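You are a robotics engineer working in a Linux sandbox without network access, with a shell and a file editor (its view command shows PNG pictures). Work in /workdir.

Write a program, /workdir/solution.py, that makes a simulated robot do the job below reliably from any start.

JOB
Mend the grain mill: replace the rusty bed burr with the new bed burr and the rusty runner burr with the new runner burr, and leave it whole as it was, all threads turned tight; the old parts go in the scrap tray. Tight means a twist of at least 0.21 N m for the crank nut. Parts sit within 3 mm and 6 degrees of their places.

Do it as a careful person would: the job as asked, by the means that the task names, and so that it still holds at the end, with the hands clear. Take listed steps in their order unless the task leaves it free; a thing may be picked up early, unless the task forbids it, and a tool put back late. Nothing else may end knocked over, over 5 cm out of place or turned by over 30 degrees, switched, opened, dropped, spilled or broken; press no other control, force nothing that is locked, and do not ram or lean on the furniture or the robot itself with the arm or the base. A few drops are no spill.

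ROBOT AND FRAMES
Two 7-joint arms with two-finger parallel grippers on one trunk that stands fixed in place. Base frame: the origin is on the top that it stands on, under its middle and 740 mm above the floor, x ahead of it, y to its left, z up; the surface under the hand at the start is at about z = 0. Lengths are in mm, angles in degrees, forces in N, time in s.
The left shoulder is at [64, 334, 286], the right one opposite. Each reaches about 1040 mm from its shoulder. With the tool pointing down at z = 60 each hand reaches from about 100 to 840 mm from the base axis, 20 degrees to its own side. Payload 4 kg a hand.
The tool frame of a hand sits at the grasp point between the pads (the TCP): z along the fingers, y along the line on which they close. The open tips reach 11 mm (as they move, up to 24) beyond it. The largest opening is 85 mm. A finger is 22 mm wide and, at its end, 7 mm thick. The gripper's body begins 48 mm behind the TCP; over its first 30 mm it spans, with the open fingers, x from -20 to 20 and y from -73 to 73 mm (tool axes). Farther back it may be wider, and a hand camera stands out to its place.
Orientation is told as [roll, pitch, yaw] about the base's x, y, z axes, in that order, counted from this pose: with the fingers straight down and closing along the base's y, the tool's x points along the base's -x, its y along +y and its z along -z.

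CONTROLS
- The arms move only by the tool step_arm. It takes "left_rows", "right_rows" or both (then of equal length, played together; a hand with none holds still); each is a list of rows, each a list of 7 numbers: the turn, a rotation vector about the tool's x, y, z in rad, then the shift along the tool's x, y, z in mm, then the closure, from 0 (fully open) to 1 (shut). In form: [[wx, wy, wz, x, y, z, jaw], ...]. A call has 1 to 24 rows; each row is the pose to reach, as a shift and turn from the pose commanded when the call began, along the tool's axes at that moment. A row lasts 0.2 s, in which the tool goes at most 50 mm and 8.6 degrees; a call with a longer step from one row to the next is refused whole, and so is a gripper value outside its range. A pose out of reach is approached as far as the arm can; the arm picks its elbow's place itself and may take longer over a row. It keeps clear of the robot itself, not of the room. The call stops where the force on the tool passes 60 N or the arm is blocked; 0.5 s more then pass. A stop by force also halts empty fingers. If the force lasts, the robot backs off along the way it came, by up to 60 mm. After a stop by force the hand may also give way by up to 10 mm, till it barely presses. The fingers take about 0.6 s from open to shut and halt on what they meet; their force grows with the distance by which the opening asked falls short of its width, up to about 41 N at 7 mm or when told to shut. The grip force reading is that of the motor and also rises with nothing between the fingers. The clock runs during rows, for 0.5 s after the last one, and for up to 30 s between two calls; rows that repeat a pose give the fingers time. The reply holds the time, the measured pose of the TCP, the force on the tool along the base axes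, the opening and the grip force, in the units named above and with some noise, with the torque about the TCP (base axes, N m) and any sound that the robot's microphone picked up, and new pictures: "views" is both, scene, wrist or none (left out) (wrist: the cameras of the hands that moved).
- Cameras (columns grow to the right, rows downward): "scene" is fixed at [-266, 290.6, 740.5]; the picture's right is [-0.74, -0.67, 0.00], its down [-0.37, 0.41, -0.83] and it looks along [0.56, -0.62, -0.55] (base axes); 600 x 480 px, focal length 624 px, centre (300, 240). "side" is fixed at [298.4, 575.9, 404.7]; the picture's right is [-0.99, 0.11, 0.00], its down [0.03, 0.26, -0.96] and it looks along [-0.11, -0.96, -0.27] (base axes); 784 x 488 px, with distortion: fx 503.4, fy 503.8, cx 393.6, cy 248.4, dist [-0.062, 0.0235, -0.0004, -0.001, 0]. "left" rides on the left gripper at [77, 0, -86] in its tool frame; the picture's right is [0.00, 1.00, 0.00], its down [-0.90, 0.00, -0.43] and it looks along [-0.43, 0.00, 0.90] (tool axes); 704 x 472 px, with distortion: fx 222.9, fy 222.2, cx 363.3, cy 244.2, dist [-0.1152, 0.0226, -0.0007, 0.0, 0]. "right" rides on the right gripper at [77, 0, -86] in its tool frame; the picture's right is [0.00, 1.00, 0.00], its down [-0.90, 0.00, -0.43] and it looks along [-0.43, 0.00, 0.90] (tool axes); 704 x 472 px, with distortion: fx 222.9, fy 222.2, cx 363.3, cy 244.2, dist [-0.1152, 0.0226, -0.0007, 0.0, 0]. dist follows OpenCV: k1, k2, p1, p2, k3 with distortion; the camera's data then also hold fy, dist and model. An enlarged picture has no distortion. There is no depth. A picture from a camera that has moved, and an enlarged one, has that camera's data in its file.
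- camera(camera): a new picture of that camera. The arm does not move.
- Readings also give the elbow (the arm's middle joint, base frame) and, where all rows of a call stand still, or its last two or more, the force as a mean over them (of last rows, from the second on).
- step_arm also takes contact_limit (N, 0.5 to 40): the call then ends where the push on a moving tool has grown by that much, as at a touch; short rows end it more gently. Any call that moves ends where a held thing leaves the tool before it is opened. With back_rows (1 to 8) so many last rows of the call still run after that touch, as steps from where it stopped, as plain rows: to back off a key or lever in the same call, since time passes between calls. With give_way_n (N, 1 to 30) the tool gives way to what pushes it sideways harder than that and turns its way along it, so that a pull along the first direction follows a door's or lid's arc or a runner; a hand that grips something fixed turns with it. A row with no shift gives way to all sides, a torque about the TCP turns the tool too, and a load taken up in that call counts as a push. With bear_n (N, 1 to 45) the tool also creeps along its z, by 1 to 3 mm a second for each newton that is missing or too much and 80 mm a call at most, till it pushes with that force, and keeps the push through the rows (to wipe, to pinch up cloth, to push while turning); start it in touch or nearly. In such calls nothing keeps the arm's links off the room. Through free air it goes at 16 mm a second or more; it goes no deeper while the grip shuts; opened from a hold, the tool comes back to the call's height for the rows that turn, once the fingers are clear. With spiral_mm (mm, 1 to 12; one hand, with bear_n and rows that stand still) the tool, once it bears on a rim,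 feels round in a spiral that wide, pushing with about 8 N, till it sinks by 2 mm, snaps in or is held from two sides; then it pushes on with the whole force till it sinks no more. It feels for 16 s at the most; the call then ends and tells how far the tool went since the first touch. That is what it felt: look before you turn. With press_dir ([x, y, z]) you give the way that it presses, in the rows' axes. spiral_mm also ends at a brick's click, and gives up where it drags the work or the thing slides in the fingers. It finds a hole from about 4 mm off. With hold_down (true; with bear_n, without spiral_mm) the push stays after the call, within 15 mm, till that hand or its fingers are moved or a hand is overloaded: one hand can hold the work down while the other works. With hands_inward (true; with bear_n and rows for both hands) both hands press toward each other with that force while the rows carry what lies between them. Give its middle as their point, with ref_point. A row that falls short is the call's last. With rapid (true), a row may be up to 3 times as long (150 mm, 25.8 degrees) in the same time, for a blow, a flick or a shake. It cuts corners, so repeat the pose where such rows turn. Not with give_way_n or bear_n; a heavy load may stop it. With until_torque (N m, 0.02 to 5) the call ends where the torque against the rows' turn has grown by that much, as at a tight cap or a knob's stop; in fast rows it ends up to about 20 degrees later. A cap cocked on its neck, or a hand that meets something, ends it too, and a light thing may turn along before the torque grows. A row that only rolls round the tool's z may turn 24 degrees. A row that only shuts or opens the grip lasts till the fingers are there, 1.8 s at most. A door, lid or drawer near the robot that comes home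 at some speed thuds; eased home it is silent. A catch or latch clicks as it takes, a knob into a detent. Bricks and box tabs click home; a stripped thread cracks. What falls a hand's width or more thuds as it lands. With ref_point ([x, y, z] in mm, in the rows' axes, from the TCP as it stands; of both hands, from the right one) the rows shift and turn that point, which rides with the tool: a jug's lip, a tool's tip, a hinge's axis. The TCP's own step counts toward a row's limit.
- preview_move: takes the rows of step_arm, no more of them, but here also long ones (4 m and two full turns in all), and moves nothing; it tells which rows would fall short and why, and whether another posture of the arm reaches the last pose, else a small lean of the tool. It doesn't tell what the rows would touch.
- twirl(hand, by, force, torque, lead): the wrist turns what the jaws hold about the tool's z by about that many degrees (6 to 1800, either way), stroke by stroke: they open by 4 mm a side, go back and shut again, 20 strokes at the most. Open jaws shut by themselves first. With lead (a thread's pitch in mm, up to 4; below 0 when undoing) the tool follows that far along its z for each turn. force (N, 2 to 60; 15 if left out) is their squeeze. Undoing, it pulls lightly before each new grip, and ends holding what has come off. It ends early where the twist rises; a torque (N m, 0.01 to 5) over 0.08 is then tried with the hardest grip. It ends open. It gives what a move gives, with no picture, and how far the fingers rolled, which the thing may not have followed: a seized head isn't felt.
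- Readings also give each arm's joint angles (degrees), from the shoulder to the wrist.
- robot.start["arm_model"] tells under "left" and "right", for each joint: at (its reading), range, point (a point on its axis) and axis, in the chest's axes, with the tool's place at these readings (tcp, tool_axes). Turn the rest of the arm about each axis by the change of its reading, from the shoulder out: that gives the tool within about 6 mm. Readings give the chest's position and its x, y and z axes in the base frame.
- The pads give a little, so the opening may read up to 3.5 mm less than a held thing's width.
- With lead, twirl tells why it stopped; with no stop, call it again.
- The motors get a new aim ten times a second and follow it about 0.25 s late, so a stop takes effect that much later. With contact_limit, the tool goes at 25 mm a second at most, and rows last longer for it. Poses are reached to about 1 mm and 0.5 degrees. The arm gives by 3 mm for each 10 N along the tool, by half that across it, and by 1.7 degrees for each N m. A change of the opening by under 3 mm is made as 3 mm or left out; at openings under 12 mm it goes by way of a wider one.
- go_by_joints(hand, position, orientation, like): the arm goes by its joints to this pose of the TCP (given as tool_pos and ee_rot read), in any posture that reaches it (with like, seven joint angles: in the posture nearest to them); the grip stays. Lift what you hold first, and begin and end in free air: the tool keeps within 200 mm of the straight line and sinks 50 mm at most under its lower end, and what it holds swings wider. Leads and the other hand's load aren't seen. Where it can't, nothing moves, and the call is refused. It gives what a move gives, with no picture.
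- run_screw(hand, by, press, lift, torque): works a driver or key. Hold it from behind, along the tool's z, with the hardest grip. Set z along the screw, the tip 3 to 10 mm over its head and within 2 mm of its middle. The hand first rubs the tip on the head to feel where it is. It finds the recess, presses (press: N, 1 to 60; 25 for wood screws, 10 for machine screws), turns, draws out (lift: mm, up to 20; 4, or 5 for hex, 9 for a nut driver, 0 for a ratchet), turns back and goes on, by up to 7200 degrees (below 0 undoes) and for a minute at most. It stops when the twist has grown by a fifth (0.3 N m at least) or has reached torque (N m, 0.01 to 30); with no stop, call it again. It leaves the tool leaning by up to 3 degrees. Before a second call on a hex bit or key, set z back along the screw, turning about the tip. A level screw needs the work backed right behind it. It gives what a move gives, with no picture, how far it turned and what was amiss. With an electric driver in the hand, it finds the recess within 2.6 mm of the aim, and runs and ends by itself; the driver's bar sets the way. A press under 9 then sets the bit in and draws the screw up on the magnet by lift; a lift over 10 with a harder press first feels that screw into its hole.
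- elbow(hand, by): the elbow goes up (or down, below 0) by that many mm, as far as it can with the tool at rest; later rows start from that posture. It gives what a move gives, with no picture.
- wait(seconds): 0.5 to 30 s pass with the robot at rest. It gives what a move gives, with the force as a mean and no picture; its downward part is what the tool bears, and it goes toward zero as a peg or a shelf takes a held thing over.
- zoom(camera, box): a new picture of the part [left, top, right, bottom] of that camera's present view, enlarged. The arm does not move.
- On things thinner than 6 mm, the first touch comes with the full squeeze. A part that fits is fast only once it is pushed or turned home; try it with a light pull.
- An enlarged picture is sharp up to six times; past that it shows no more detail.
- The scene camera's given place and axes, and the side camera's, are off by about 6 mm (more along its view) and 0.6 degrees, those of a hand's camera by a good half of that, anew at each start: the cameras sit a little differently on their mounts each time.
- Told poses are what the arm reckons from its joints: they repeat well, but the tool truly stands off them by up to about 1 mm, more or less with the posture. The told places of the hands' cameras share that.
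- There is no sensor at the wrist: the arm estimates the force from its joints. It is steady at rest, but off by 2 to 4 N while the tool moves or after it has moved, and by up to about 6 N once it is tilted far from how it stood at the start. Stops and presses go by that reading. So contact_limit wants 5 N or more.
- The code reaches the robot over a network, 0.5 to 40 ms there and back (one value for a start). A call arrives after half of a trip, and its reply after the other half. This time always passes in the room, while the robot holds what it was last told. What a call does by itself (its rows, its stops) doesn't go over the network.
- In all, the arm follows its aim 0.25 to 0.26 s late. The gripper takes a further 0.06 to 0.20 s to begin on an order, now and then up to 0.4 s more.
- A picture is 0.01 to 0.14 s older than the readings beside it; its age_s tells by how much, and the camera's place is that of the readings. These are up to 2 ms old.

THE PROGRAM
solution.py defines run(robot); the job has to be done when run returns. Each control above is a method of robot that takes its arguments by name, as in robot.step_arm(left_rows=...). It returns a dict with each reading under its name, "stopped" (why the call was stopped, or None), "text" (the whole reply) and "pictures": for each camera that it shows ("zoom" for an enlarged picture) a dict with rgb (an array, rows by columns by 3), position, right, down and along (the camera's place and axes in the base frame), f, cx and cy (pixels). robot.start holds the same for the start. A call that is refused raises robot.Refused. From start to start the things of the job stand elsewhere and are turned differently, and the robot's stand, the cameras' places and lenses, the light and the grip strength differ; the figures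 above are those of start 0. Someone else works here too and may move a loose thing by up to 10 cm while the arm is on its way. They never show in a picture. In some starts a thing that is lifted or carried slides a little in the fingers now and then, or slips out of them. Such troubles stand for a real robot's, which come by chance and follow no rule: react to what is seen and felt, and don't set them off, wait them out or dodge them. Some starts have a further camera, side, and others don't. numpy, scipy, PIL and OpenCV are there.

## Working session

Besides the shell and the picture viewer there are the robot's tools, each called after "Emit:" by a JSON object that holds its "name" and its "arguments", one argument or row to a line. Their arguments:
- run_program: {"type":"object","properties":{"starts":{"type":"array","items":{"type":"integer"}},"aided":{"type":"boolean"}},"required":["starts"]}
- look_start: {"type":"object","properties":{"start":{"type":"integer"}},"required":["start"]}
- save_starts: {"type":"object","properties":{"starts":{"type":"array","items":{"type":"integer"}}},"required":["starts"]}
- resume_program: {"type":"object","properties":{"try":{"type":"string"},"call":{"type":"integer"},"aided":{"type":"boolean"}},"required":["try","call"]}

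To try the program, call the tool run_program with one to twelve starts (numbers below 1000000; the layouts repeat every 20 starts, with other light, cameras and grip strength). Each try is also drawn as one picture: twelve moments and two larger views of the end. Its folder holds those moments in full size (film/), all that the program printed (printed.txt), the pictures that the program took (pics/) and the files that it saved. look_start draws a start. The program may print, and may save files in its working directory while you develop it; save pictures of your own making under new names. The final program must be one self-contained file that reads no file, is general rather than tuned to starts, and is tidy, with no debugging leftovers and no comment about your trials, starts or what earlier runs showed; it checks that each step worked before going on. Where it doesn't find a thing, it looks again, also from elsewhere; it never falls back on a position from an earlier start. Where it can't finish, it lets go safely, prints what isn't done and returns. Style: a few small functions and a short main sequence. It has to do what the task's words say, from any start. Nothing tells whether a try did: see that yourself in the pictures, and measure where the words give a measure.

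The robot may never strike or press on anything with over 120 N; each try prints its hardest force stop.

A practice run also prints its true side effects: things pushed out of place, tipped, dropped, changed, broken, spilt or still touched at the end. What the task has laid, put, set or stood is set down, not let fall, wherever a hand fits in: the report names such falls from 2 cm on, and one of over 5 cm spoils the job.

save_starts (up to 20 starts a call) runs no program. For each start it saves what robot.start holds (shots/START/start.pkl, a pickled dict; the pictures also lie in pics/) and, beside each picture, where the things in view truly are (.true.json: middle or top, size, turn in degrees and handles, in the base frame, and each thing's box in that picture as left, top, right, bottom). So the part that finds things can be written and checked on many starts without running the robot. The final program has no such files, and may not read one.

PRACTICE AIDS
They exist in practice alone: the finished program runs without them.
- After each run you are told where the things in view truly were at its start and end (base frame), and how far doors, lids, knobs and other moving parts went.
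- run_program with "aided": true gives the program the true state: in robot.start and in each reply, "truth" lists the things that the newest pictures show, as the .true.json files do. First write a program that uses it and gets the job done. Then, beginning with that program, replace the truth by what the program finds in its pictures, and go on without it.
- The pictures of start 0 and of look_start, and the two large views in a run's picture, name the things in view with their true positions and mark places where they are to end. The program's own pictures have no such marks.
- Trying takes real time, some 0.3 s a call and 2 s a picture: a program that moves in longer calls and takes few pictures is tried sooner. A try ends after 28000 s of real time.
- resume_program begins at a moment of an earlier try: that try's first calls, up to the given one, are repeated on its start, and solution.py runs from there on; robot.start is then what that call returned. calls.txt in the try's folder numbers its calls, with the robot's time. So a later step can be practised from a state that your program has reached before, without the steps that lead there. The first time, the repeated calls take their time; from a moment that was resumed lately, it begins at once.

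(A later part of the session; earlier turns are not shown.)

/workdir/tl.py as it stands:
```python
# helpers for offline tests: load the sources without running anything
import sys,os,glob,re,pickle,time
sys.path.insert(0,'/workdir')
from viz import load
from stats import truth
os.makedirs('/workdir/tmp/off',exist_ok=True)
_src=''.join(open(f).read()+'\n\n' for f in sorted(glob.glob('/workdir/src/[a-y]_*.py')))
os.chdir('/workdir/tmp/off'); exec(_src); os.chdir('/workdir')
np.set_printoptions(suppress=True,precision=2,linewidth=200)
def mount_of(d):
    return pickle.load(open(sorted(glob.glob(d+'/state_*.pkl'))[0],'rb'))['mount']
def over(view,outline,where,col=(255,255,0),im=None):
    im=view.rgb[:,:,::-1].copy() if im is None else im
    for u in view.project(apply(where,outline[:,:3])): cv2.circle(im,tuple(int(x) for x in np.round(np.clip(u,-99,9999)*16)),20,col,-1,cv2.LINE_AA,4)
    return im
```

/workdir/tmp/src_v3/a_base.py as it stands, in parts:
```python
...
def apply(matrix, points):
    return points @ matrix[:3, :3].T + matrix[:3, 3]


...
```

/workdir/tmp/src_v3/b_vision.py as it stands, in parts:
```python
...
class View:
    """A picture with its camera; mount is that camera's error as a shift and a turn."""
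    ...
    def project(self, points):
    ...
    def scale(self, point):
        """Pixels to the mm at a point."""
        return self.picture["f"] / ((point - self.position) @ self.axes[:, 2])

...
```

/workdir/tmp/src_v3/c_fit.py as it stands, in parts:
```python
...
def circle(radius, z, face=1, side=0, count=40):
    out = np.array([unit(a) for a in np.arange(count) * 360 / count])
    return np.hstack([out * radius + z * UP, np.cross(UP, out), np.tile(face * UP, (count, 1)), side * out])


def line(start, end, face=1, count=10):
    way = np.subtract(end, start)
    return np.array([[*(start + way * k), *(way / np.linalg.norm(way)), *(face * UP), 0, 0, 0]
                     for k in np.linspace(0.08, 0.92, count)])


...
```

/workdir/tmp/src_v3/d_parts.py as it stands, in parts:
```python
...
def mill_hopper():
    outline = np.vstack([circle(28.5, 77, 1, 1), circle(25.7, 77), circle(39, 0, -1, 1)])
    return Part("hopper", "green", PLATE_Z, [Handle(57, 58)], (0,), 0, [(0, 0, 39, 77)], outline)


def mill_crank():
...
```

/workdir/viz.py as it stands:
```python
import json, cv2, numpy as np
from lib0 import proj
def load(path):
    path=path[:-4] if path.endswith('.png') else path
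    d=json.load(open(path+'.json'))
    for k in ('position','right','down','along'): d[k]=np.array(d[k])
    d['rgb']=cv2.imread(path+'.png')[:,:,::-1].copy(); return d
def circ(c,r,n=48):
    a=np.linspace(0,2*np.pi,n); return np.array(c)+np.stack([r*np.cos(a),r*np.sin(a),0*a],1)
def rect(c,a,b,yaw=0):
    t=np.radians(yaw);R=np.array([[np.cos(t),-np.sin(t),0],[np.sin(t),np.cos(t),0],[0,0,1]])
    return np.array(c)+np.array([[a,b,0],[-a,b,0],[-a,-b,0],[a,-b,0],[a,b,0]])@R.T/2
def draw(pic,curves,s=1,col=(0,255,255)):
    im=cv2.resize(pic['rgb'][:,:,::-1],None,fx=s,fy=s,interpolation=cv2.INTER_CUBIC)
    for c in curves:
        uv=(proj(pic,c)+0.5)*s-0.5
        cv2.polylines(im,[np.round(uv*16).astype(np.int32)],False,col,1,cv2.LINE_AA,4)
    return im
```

View /workdir/tmp/m.png

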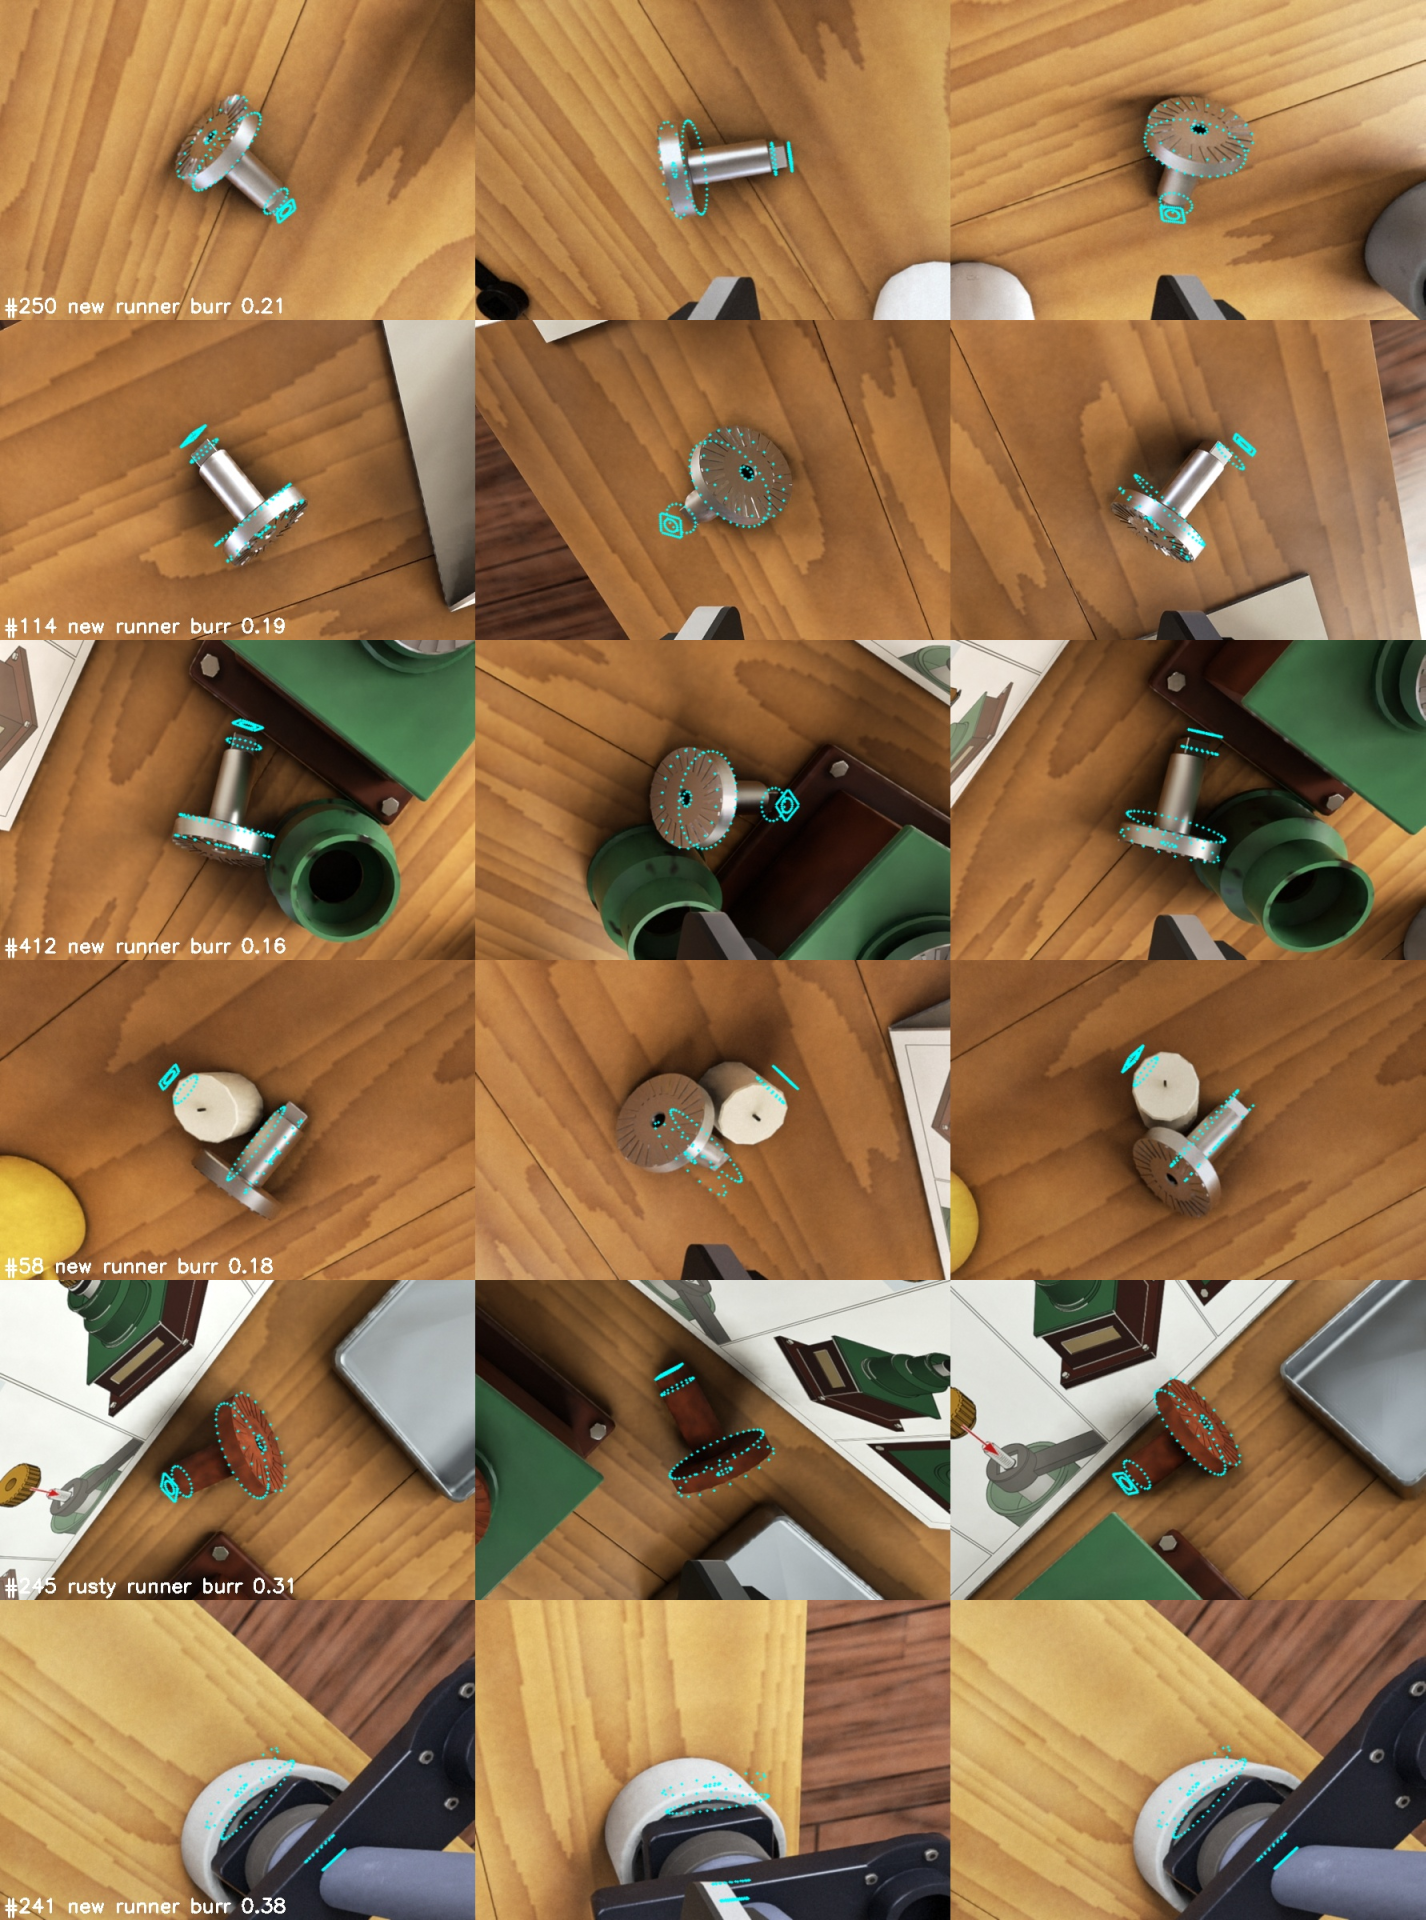

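```bash
cd /workdir; cat > lgs.sh <<'E'
# lgs.sh RUN_START 'from pattern' N : compact log excerpt
grep -A$3 -m1 -- "$2" runs/$1/log.txt | grep -v "pic #" | sed "s/ Tz [^ ]*//; s/ \[[0-9]*\] t/ t/; s/step_ //; s/{'name.*//; s/every row is in reach/ok/" | cut -c1-${4:-230}
E
sh lgs.sh 013_start103 "FOUND hopper" 45 330
```

```text
FOUND hopper err 1.9 lean err 0.2 
plan hopper left grips 4 pairs 3
try 15.2 [-82. 401.  46.  59. -20. -22.] [-75. 480.  75. -75.  72.   0.]
preview 3 ok
preview 8 ok
travel room 20 reach 3 via [136]
  #190 t351.2 l 8  p [100.6, -89.0, 114.2] r [-22.2, -20.2, 156.6] F [-0.7, 0.7, 0.5] w 73.3 gf 0.1 q [96, 50, 28, 77, -20, 87, -37]  
sight hopper 0.53 (51.9 -25.6 38.9 y-121.4 l93.2) TRUE (86.0 -46.0 -1.5 y-121 l93)
  #192 t352.2 l 1  p [100.9, -90.1, 117.1] r [-22.1, -20.1, 156.6] F [-1.0, 0.7, 0.4] w 73.3 gf 0.1 q [96, 50, 28, 77, -20, 87, -37]  
  #193 t355.9 l 16 contact_limit=8 p [115.3, -67.0, 45.5] r [-22.4, -19.7, 156.2] F [0.0, 1.2, -1.0] w 73.3 gf 0.0 q [94, 54, 26, 84, -21, 76, -34]  
  #194 t357.4 l 2  p [116.5, -67.5, 49.3] r [-22.7, -19.5, 156.4] F [0.0, 2.0, 5.6] w 56.9 gf 33.7 q [94, 54, 27, 84, -21, 77, -34]  
  #195 t358.4 l 2  p [115.3, -67.3, 76.5] r [-22.1, -19.6, 156.1] F [-0.8, -0.5, -3.1] w 56.6 gf 33.3 q [95, 51, 28, 83, -20, 80, -33]  
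try 10.7 [-75. 479.  76. -74.  72.  -0.]
preview 10 ok
preview 9 ok
travel room 10 reach 3 via [276, 236]
  #198 t368.4 l 22  p [180.1, -101.0, 248.7] r [-7.4, 41.4, 72.6] F [-0.7, 1.7, -3.8] w 56.6 gf 32.6 q [61, 6, 4, 129, -71, 26, 108]  
  #199 t371.1 l 10  p [214.1, -113.5, 185.9] r [-0.8, 72.7, 29.9] F [-1.4, 3.6, -3.6] w 56.6 gf 32.5 q [32, 52, -4, 95, -58, 84, 149]  
spot wood 0.00
try 10.8 [ -3. 518.  76.  34.  72.  -0.]
preview 12 ok
travel room 20 reach 3 via [276, 456]
  #202 t378.8 l 22  p [497.8, 147.8, 412.9] r [-0.2, 72.7, 165.5] F [-2.4, 0.4, -5.5] w 56.6 gf 32.6 q [-52, -25, -60, 135, -142, 24, 126]  
  #203 t382.7 l 17  p [531.0, 275.3, 185.5] r [-0.1, 72.4, -149.8] F [-1.7, 0.8, -2.8] w 56.6 gf 32.7 q [-91, -80, -97, 133, -151, 14, 66]  
  #204 t384.3 l elbow 0  p [531.0, 275.2, 185.8] r [-0.1, 72.3, -149.8] F [-2.0, 0.2, -2.5] w 56.6 gf 32.5 q [-91, -77, -100, 133, -169, 13, 86]  left hand out of reach, approached as far as the arm can: row 1
spot wood 0.23
try 9.9 [-16. 358.  76. -54.  72.  -0.]
preview 11 ok
travel room 20 reach 3 via [206, 300, 300, 206]
  #207 t393.5 l 22  p [440.9, 267.8, 299.7] r [-0.1, -0.1, 146.4] F [-0.7, 0.2, -1.7] w 56.6 gf 32.3 q [-120, -30, -96, 93, -30, 83, 59]  
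  #208 t397.4 l 18  p [392.6, 268.9, 222.5] r [0.3, 60.3, 110.8] F [-2.5, 1.3, -4.1] w 56.6 gf 32.6 q [-175, -44, -110, 130, -64, 109, 175]  left hand out of reach, approached as far as the arm can: row 15 (row 15: joint 1, 7 at its end (1 is at the shoulder); short by 7.0 mm and 5.0 degrees)
MISHAP the left arm was held up on its way
try 9.9 [-16. 358.  76. -54.  72.  -0.]
preview 2 left hand would fall short: row 1, 2 (row 1: joint 1, 7 at its end (1 is at the shoulder); short by 65.0 mm and 12.0 degrees; another posture of the arm reaches the last pose)
try 8.8 [ 15. 321.  76. -64.  72.  -0.]
preview 3 left hand would fall short: row 1, 2, 3 (row 1: joint 1, 7 at its end (1 is at the shoulder); short by 77.0 mm and 12.0 degrees; another posture of the arm reaches the last pose)
MISHAP the hopper cannot be brought to its place
MISHAP the hopper cannot be brought to its place
MISHAP the hopper cannot be brought to its place
MISHAP the hopper cannot be brought to its place
MISHAP the hopper cannot be brought to its place
FAILED take_off hopper it keeps going wrong
  #211 t400.2 l 2  p [392.4, 268.7, 222.7] r [0.3, 60.3, 110.8] F [-2.4, 1.3, -4.0] w 56.6 gf 33.1 q [-175, -44, -110, 129, -64, 109, 175]  
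  #212 t401.1 l 22 contact_limit=6 p [393.8, 267.4, 218.8] r [0.3, 60.3, 110.8] F [-2.4, 1.7, -4.1] w 56.6 gf 32.6 q [-175, -44, -111, 130, -64, 109, 175]  left hand out of reach, approached as far as the arm can: row 2 (row 2: joint 1, 7 at its end (1 is at the shoulder); short by 6.0 mm and 0.0 degrees)
  #213 t402.2 l 2  p [393.8, 267.4, 218.9] r [0.3, 60.3, 110.8] F [-2.2, 1.8, -2.5] w 72.9 gf 0.1 q [-175, -44, -111, 130, -64, 109, 175]  heard: thud
```

```bash
cd /workdir; grep -n "MISHAP\|=====" runs/013_start115/log.txt | sed -n 1,14p; sh lgs.sh 013_start115 "===== take_off crank after" 32 260;  sh lgs.sh 013_start115 "FOUND with help" 40 260
```

```text
36:===== take_off crank nut after call 23 t 55.8
126:===== tumble crank nut after call 91 t 191.4
145:MISHAP the crank nut slipped in the fingers
187:MISHAP the crank nut slipped in the fingers
215:===== take_off crank after call 152 t 282.5
232:MISHAP the crank slipped in the fingers
330:MISHAP the crank cannot be brought to its place
331:MISHAP the crank cannot be brought to its place
332:MISHAP the crank cannot be brought to its place
333:MISHAP the crank cannot be brought to its place
334:MISHAP the crank cannot be brought to its place
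335:MISHAP the crank cannot be brought to its place
341:===== tumble crank after call 231 t 430.5
431:MISHAP the crank could not be gripped
===== take_off crank after call 152 t 282.5
plan crank left grips 3 pairs 30
try 36.8 [-69. 494. 188. -11.   0.   0.] [-17. 552.  26. -53.   0.   0.]
preview 4 ok
preview 4 ok
travel room 20 reach 3 via []
  #155 t295.4 l 7  p [239.4, -131.6, 232.0] r [-0.5, -0.1, 100.1] F [0.1, -0.9, 2.0] w 46.0 gf 0.1 q [82, 29, 21, 83, -10, 69, 20]  
sight crank 0.44 (238.9 -130.8 162.0 y-90.0 l0.0) TRUE (240.0 -130.0 162.0 y-90 l0)
  #157 t298.4 l 1  p [239.3, -129.4, 233.0] r [0.1, 0.2, 100.0] F [-0.8, -2.0, 0.4] w 46.0 gf 0.1 q [81, 28, 21, 83, -10, 69, 20]  
  #158 t300.9 l 10 contact_limit=8 p [239.1, -130.9, 187.9] r [0.1, 0.2, 100.1] F [1.8, -1.6, 2.9] w 46.0 gf 0.1 q [82, 31, 21, 87, -12, 62, 22]  
  #159 t302.2 l 2  p [239.2, -131.0, 187.9] r [0.2, 0.0, 100.0] F [2.3, -1.5, 2.0] w 29.6 gf 39.9 q [81, 31, 21, 87, -12, 63, 22]  
  #160 t303.1 l 2  p [239.1, -130.9, 225.2] r [0.2, -0.2, 100.0] F [1.8, -0.9, -1.0] w 29.6 gf 40.2 q [81, 29, 21, 83, -11, 68, 21]  
try 37.2 [-18. 540.  26. -32.   0.   0.]
preview 10 ok
travel room 20 reach 3 via [275, 336]
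  #162 t308.0 l 22  p [552.7, 178.7, 334.2] r [0.5, 0.2, 129.4] F [0.1, -2.1, -0.5] w 20.0 gf 0.2 q [34, 30, 34, 64, -17, 90, 46] stopped in row 19 (left hand): the held thing left the tool; the commanded pose is now the heard: thud
MISHAP the crank slipped in the fingers
  #163 t308.9 l 2  p [552.8, 178.8, 334.1] r [0.4, 0.1, 129.3] F [0.1, -2.2, -0.4] w 20.0 gf 0.0 q [34, 30, 34, 64, -17, 90, 46]  
  #164 t310.0 l 2  p [552.8, 178.8, 334.1] r [0.4, 0.1, 129.3] F [0.0, -2.1, -0.3] w 46.0 gf 0.1 q [34, 30, 34, 64, -17, 90, 46]  
  #165 t311.5 l 5  p [552.8, 179.2, 414.0] r [0.4, 0.1, 129.3] F [-0.2, -1.5, -0.6] w 46.0 gf 0.1 q [31, 31, 33, 47, -17, 105, 44]  
try 47.0 [-17. 475. 250.   0.   0.   0.]
preview 3 ok
travel room 20 reach 3 via []
  #168 t313.1 l 5  p [514.1, 189.7, 249.4] r [0.3, -0.3, 163.3] F [1.5, -1.5, 0.8] w 84.8 gf 0.0 q [42, 28, 40, 85, -19, 73, 16]  
try 45.0 [-28. 388. 250. -74.   0.   0.]
preview 4 ok
travel room 20 reach 3 via []
  #171 t316.2 l 12  p [402.9, 150.0, 249.8] r [-0.4, 0.2, 77.3] F [0.1, -2.1, -1.1] w 84.8 gf 0.1 q [43, 14, 20, 102, -5, 64, 81]  
likely crank 0.60 [302. -55.  11.] TRUE (540.5 151.5 35.0 y-60 l82)
try 46.9 [-39. 438. 250. -19.   0.   0.]
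preview 3 ok
travel room 20 reach 3 via []
FOUND with help crank err 7.0 lean err 0.7
plan crank left grips 21 pairs 52
try 34.7 [-24. 561.  22. -41. -18.  12.] [-18. 587.  35.  28.  63.   0.]
preview 5 ok
preview 4 ok
travel room 20 reach 3 via [149]
  #193 t367.2 l 16  p [583.5, 105.6, 98.2] r [11.9, -18.0, 114.5] F [-0.4, -2.2, -0.9] w 38.4 gf 0.1 q [29, 64, 15, 41, -9, 96, 44]  
sight crank 0.25 (544.0 142.6 85.8 y-66.8 l81.3) TRUE (540.5 151.5 35.0 y-60 l82)
  #195 t370.0 l 1  p [584.8, 105.9, 98.3] r [11.7, -17.5, 115.1] F [-0.1, -1.3, -1.5] w 38.4 gf 0.0 q [28, 64, 15, 41, -9, 95, 44]  
  #196 t373.8 l 16 contact_limit=8 p [572.6, 98.5, 29.2] r [11.7, -17.5, 115.1] F [1.1, -1.3, 0.4] w 38.4 gf 0.0 q [30, 67, 15, 48, -11, 86, 44] stopped in row 16 (left hand): the force on the tool changed by as much as was asked; the  
  #197 t375.1 l 4  p [572.5, 98.5, 88.8] r [11.7, -17.7, 114.8] F [1.0, -1.6, -1.7] w 38.4 gf 0.0 q [30, 63, 15, 45, -10, 93, 43]  
plan crank left grips 21 pairs 52
try 19.6 [-24. 553.  23. -34.  -0.  -9.] [-24. 564.  29. -66.  81.   0.]
preview 5 ok
preview 7 ok
travel room 20 reach 3 via [179, 301]
  #200 t379.2 l 15  p [553.6, 95.7, 101.3] r [-8.1, -0.3, 121.4] F [-1.6, -1.9, -1.0] w 38.4 gf 0.1 q [40, 42, 18, 87, -6, 48, 36]  
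sight crank 0.28 (549.8 136.6 85.8 y-75.6 l81.3) TRUE (540.5 151.5 35.0 y-60 l82)
  #202 t382.0 l 1  p [550.7, 93.3, 101.1] r [-8.5, -0.2, 115.1] F [-1.0, -0.6, 0.2] w 38.4 gf 0.0 q [39, 41, 16, 89, -5, 46, 41]  
  #203 t385.9 l 16 contact_limit=8 p [560.5, 98.8, 26.0] r [-8.6, 0.1, 114.6] F [-1.3, -1.2, 1.5] w 38.4 gf 0.5 q [36, 48, 13, 90, -6, 36, 42] stopped in row 16 (left hand): the force on the tool changed by as much as was asked; the  
  #204 t387.3 l 4  p [560.9, 99.0, 86.2] r [-8.7, 0.2, 114.6] F [1.0, -1.6, -2.8] w 38.4 gf 0.1 q [37, 42, 14, 88, -4, 44, 41]  
plan crank left grips 19 pairs 27
try 15.5 [-24. 558.  22. -46.   0.  21.] [-22. 596.  29. -58.  81.   0.]
preview 6 ok
preview 7 ok
travel room 20 reach 3 via [286, 142]
  #207 t391.1 l 14  p [594.7, 111.2, 91.1] r [21.2, 0.2, 109.9] F [-0.1, -2.8, 0.0] w 38.4 gf 0.0 q [18, 61, 7, 49, -18, 88, 60]  
sight crank 0.20 (554.7 133.7 85.8 y-66.2 l81.3) TRUE (540.5 151.5 35.0 y-60 l82)
  #209 t393.9 l 1  p [593.4, 112.1, 91.5] r [21.1, 0.2, 110.4] F [-0.6, -2.1, -1.3] w 38.4 gf 0.1 q [18, 60, 7, 49, -18, 87, 59]  
  #210 t397.6 l 15 contact_limit=8 p [572.4, 103.4, 29.7] r [20.8, 0.2, 110.0] F [-1.4, -2.3, 0.8] w 38.4 gf 0.1 q [19, 62, 6, 58, -18, 77, 61] stopped in row 15 (left hand): the force on the tool changed by as much as was asked; the  
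  #211 t398.9 l 4  p [572.2, 103.4, 89.8] r [20.8, 0.3, 110.0] F [0.1, -2.7, -1.2] w 38.4 gf 0.1 q [19, 57, 6, 56, -17, 83, 59]  
plan crank left grips 19 pairs 27
try 3.2 [-25. 554.  23. -42.  -0.   1.] [-23. 586.  29. -57.  81.  -0.]
preview 5 ok
preview 6 ok
travel room 20 reach 3 via [180, 243]
  #214 t402.2 l 12  p [566.4, 101.8, 103.3] r [1.5, -0.3, 113.2] F [0.5, -2.9, 0.4] w 38.4 gf 0.1 q [29, 45, 10, 78, -9, 59, 50]  
sight crank 0.30 (548.1 137.0 85.8 y-66.2 l81.3) TRUE (540.5 151.5 35.0 y-60 l82)
```

```bash
cd /workdir; python3 - <<'E'
import cv2,numpy as np,pickle
fs=['103/e280','109/e186','111/e077','115/e123','115/e152','117/e154','105/e153','115/e190']
rows=[]
for f in fs:
    E=pickle.load(open('runs/013_start%s.pkl'%f,'rb')); ims=[]
    for p in E['pictures']:
        im=p['rgb'][:,:,::-1]; h,w=im.shape[:2]; r=150 if 'burr' in E['name'] or 'nut' in E['name'] else 200
        ims.append(cv2.resize(im[h//2-r:h//2+r,w//2-r:w//2+r],(270,270),interpolation=cv2.INTER_AREA))
    rows.append(cv2.putText(np.hstack(ims).copy(),f,(4,20),0,.7,(255,255,255),2))
cv2.imwrite('tmp/m.png',np.vstack([np.hstack(rows[i:i+2]) for i in range(0,8,2)]))
E
grep -h "spot wood" runs/013_start*/log.txt | awk '{print $3}' | sort -n | tr '\n' ' '
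```

```text
0.00 0.00 0.00 0.23 0.38 0.56 0.57 0.58 0.62 0.63 0.67 0.85 0.85 0.86 1.00 1.00 1.00 1.00 1.00 1.00 1.00 1.00 1.00 1.00 1.00 1.00 1.00 1.00 1.00 1.00 1.00 1.00 1.00 1.00 1.00 1.00 1.00 1.00 1.00 1.00 
```

View /workdir/tmp/m.png

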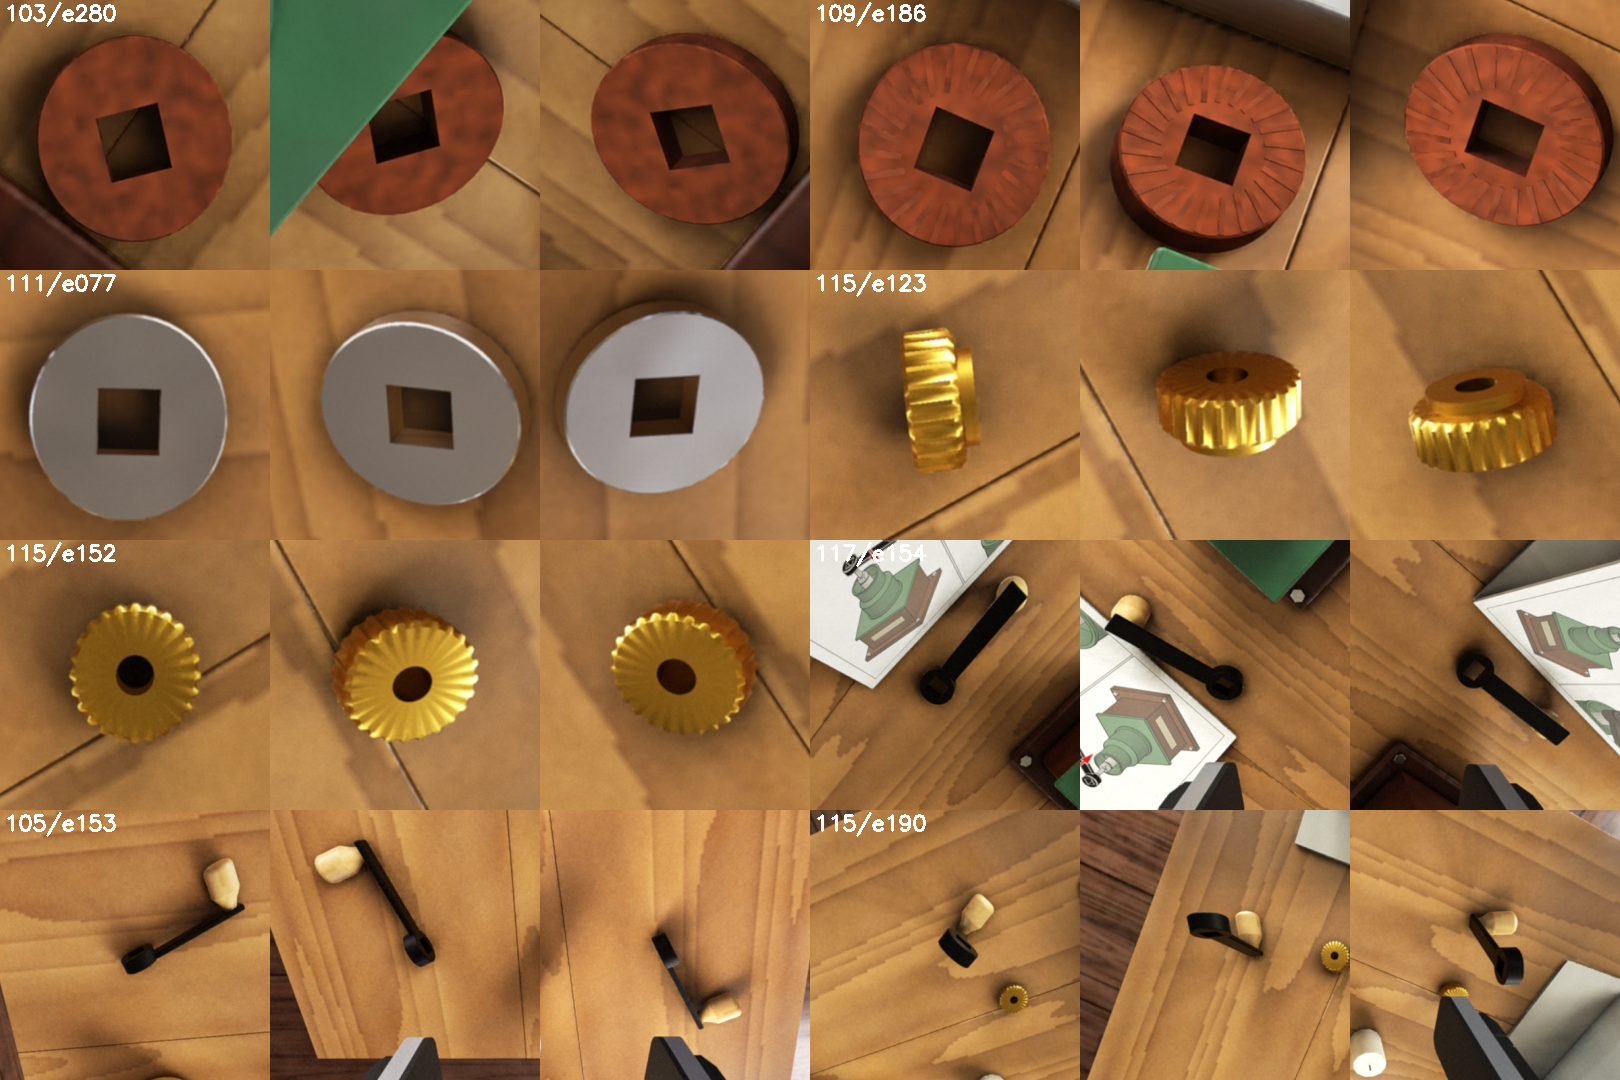

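```bash
cd /workdir; cat > t_dims.py <<'E'
from tl import *
def E(f):
    e=pickle.load(open('runs/013_start%s.pkl'%f,'rb')); return e,[View(p,e['mount']) for p in e['pictures']]
ims=[]
def show(V,outline,where,half,c):
    for v in V:
        u=v.project(apply(where,np.array(c,float))); r=int(half*v.scale(where[:3,3])); s=500/(2*r)
        M=np.array([[s,0,250-s*u[0]],[0,s,250-s*u[1]]]); im=cv2.warpAffine(v.rgb[:,:,::-1].copy(),M,(500,500),flags=cv2.INTER_CUBIC)
        for p in v.project(apply(where,outline[:,:3])): cv2.circle(im,tuple(int(x) for x in (p*s+M[:,2])*16),22,(255,255,0),-1,cv2.LINE_AA,4)
        ims.append(im)
e,V=E('115/e123'); show(V,np.vstack([circle(4.3,15),circle(14.3,15),circle(14.3,4),circle(10,0),circle(4.3,0)]),e['found'],24,[0,0,7])
e,V=E('105/e153'); k=[circle(r,z,count=16)+np.r_[85,np.zeros(11)] for r,z in((5,8),(11,18),(11,36),(8,40))]
show(V,np.vstack([mill_crank().outline,*k,line([93,-6,0],[93,6,0])]),e['found'],65,[42,0,10])
e,V=E('112/e231'); show(V,mill_hopper().outline,e['found'],65,[0,0,38])
cv2.imwrite('tmp/m.png',np.vstack([np.hstack(ims[i:i+3]) for i in (0,3,6)]))
E
python3 t_dims.py
```

```text
(no output)
```

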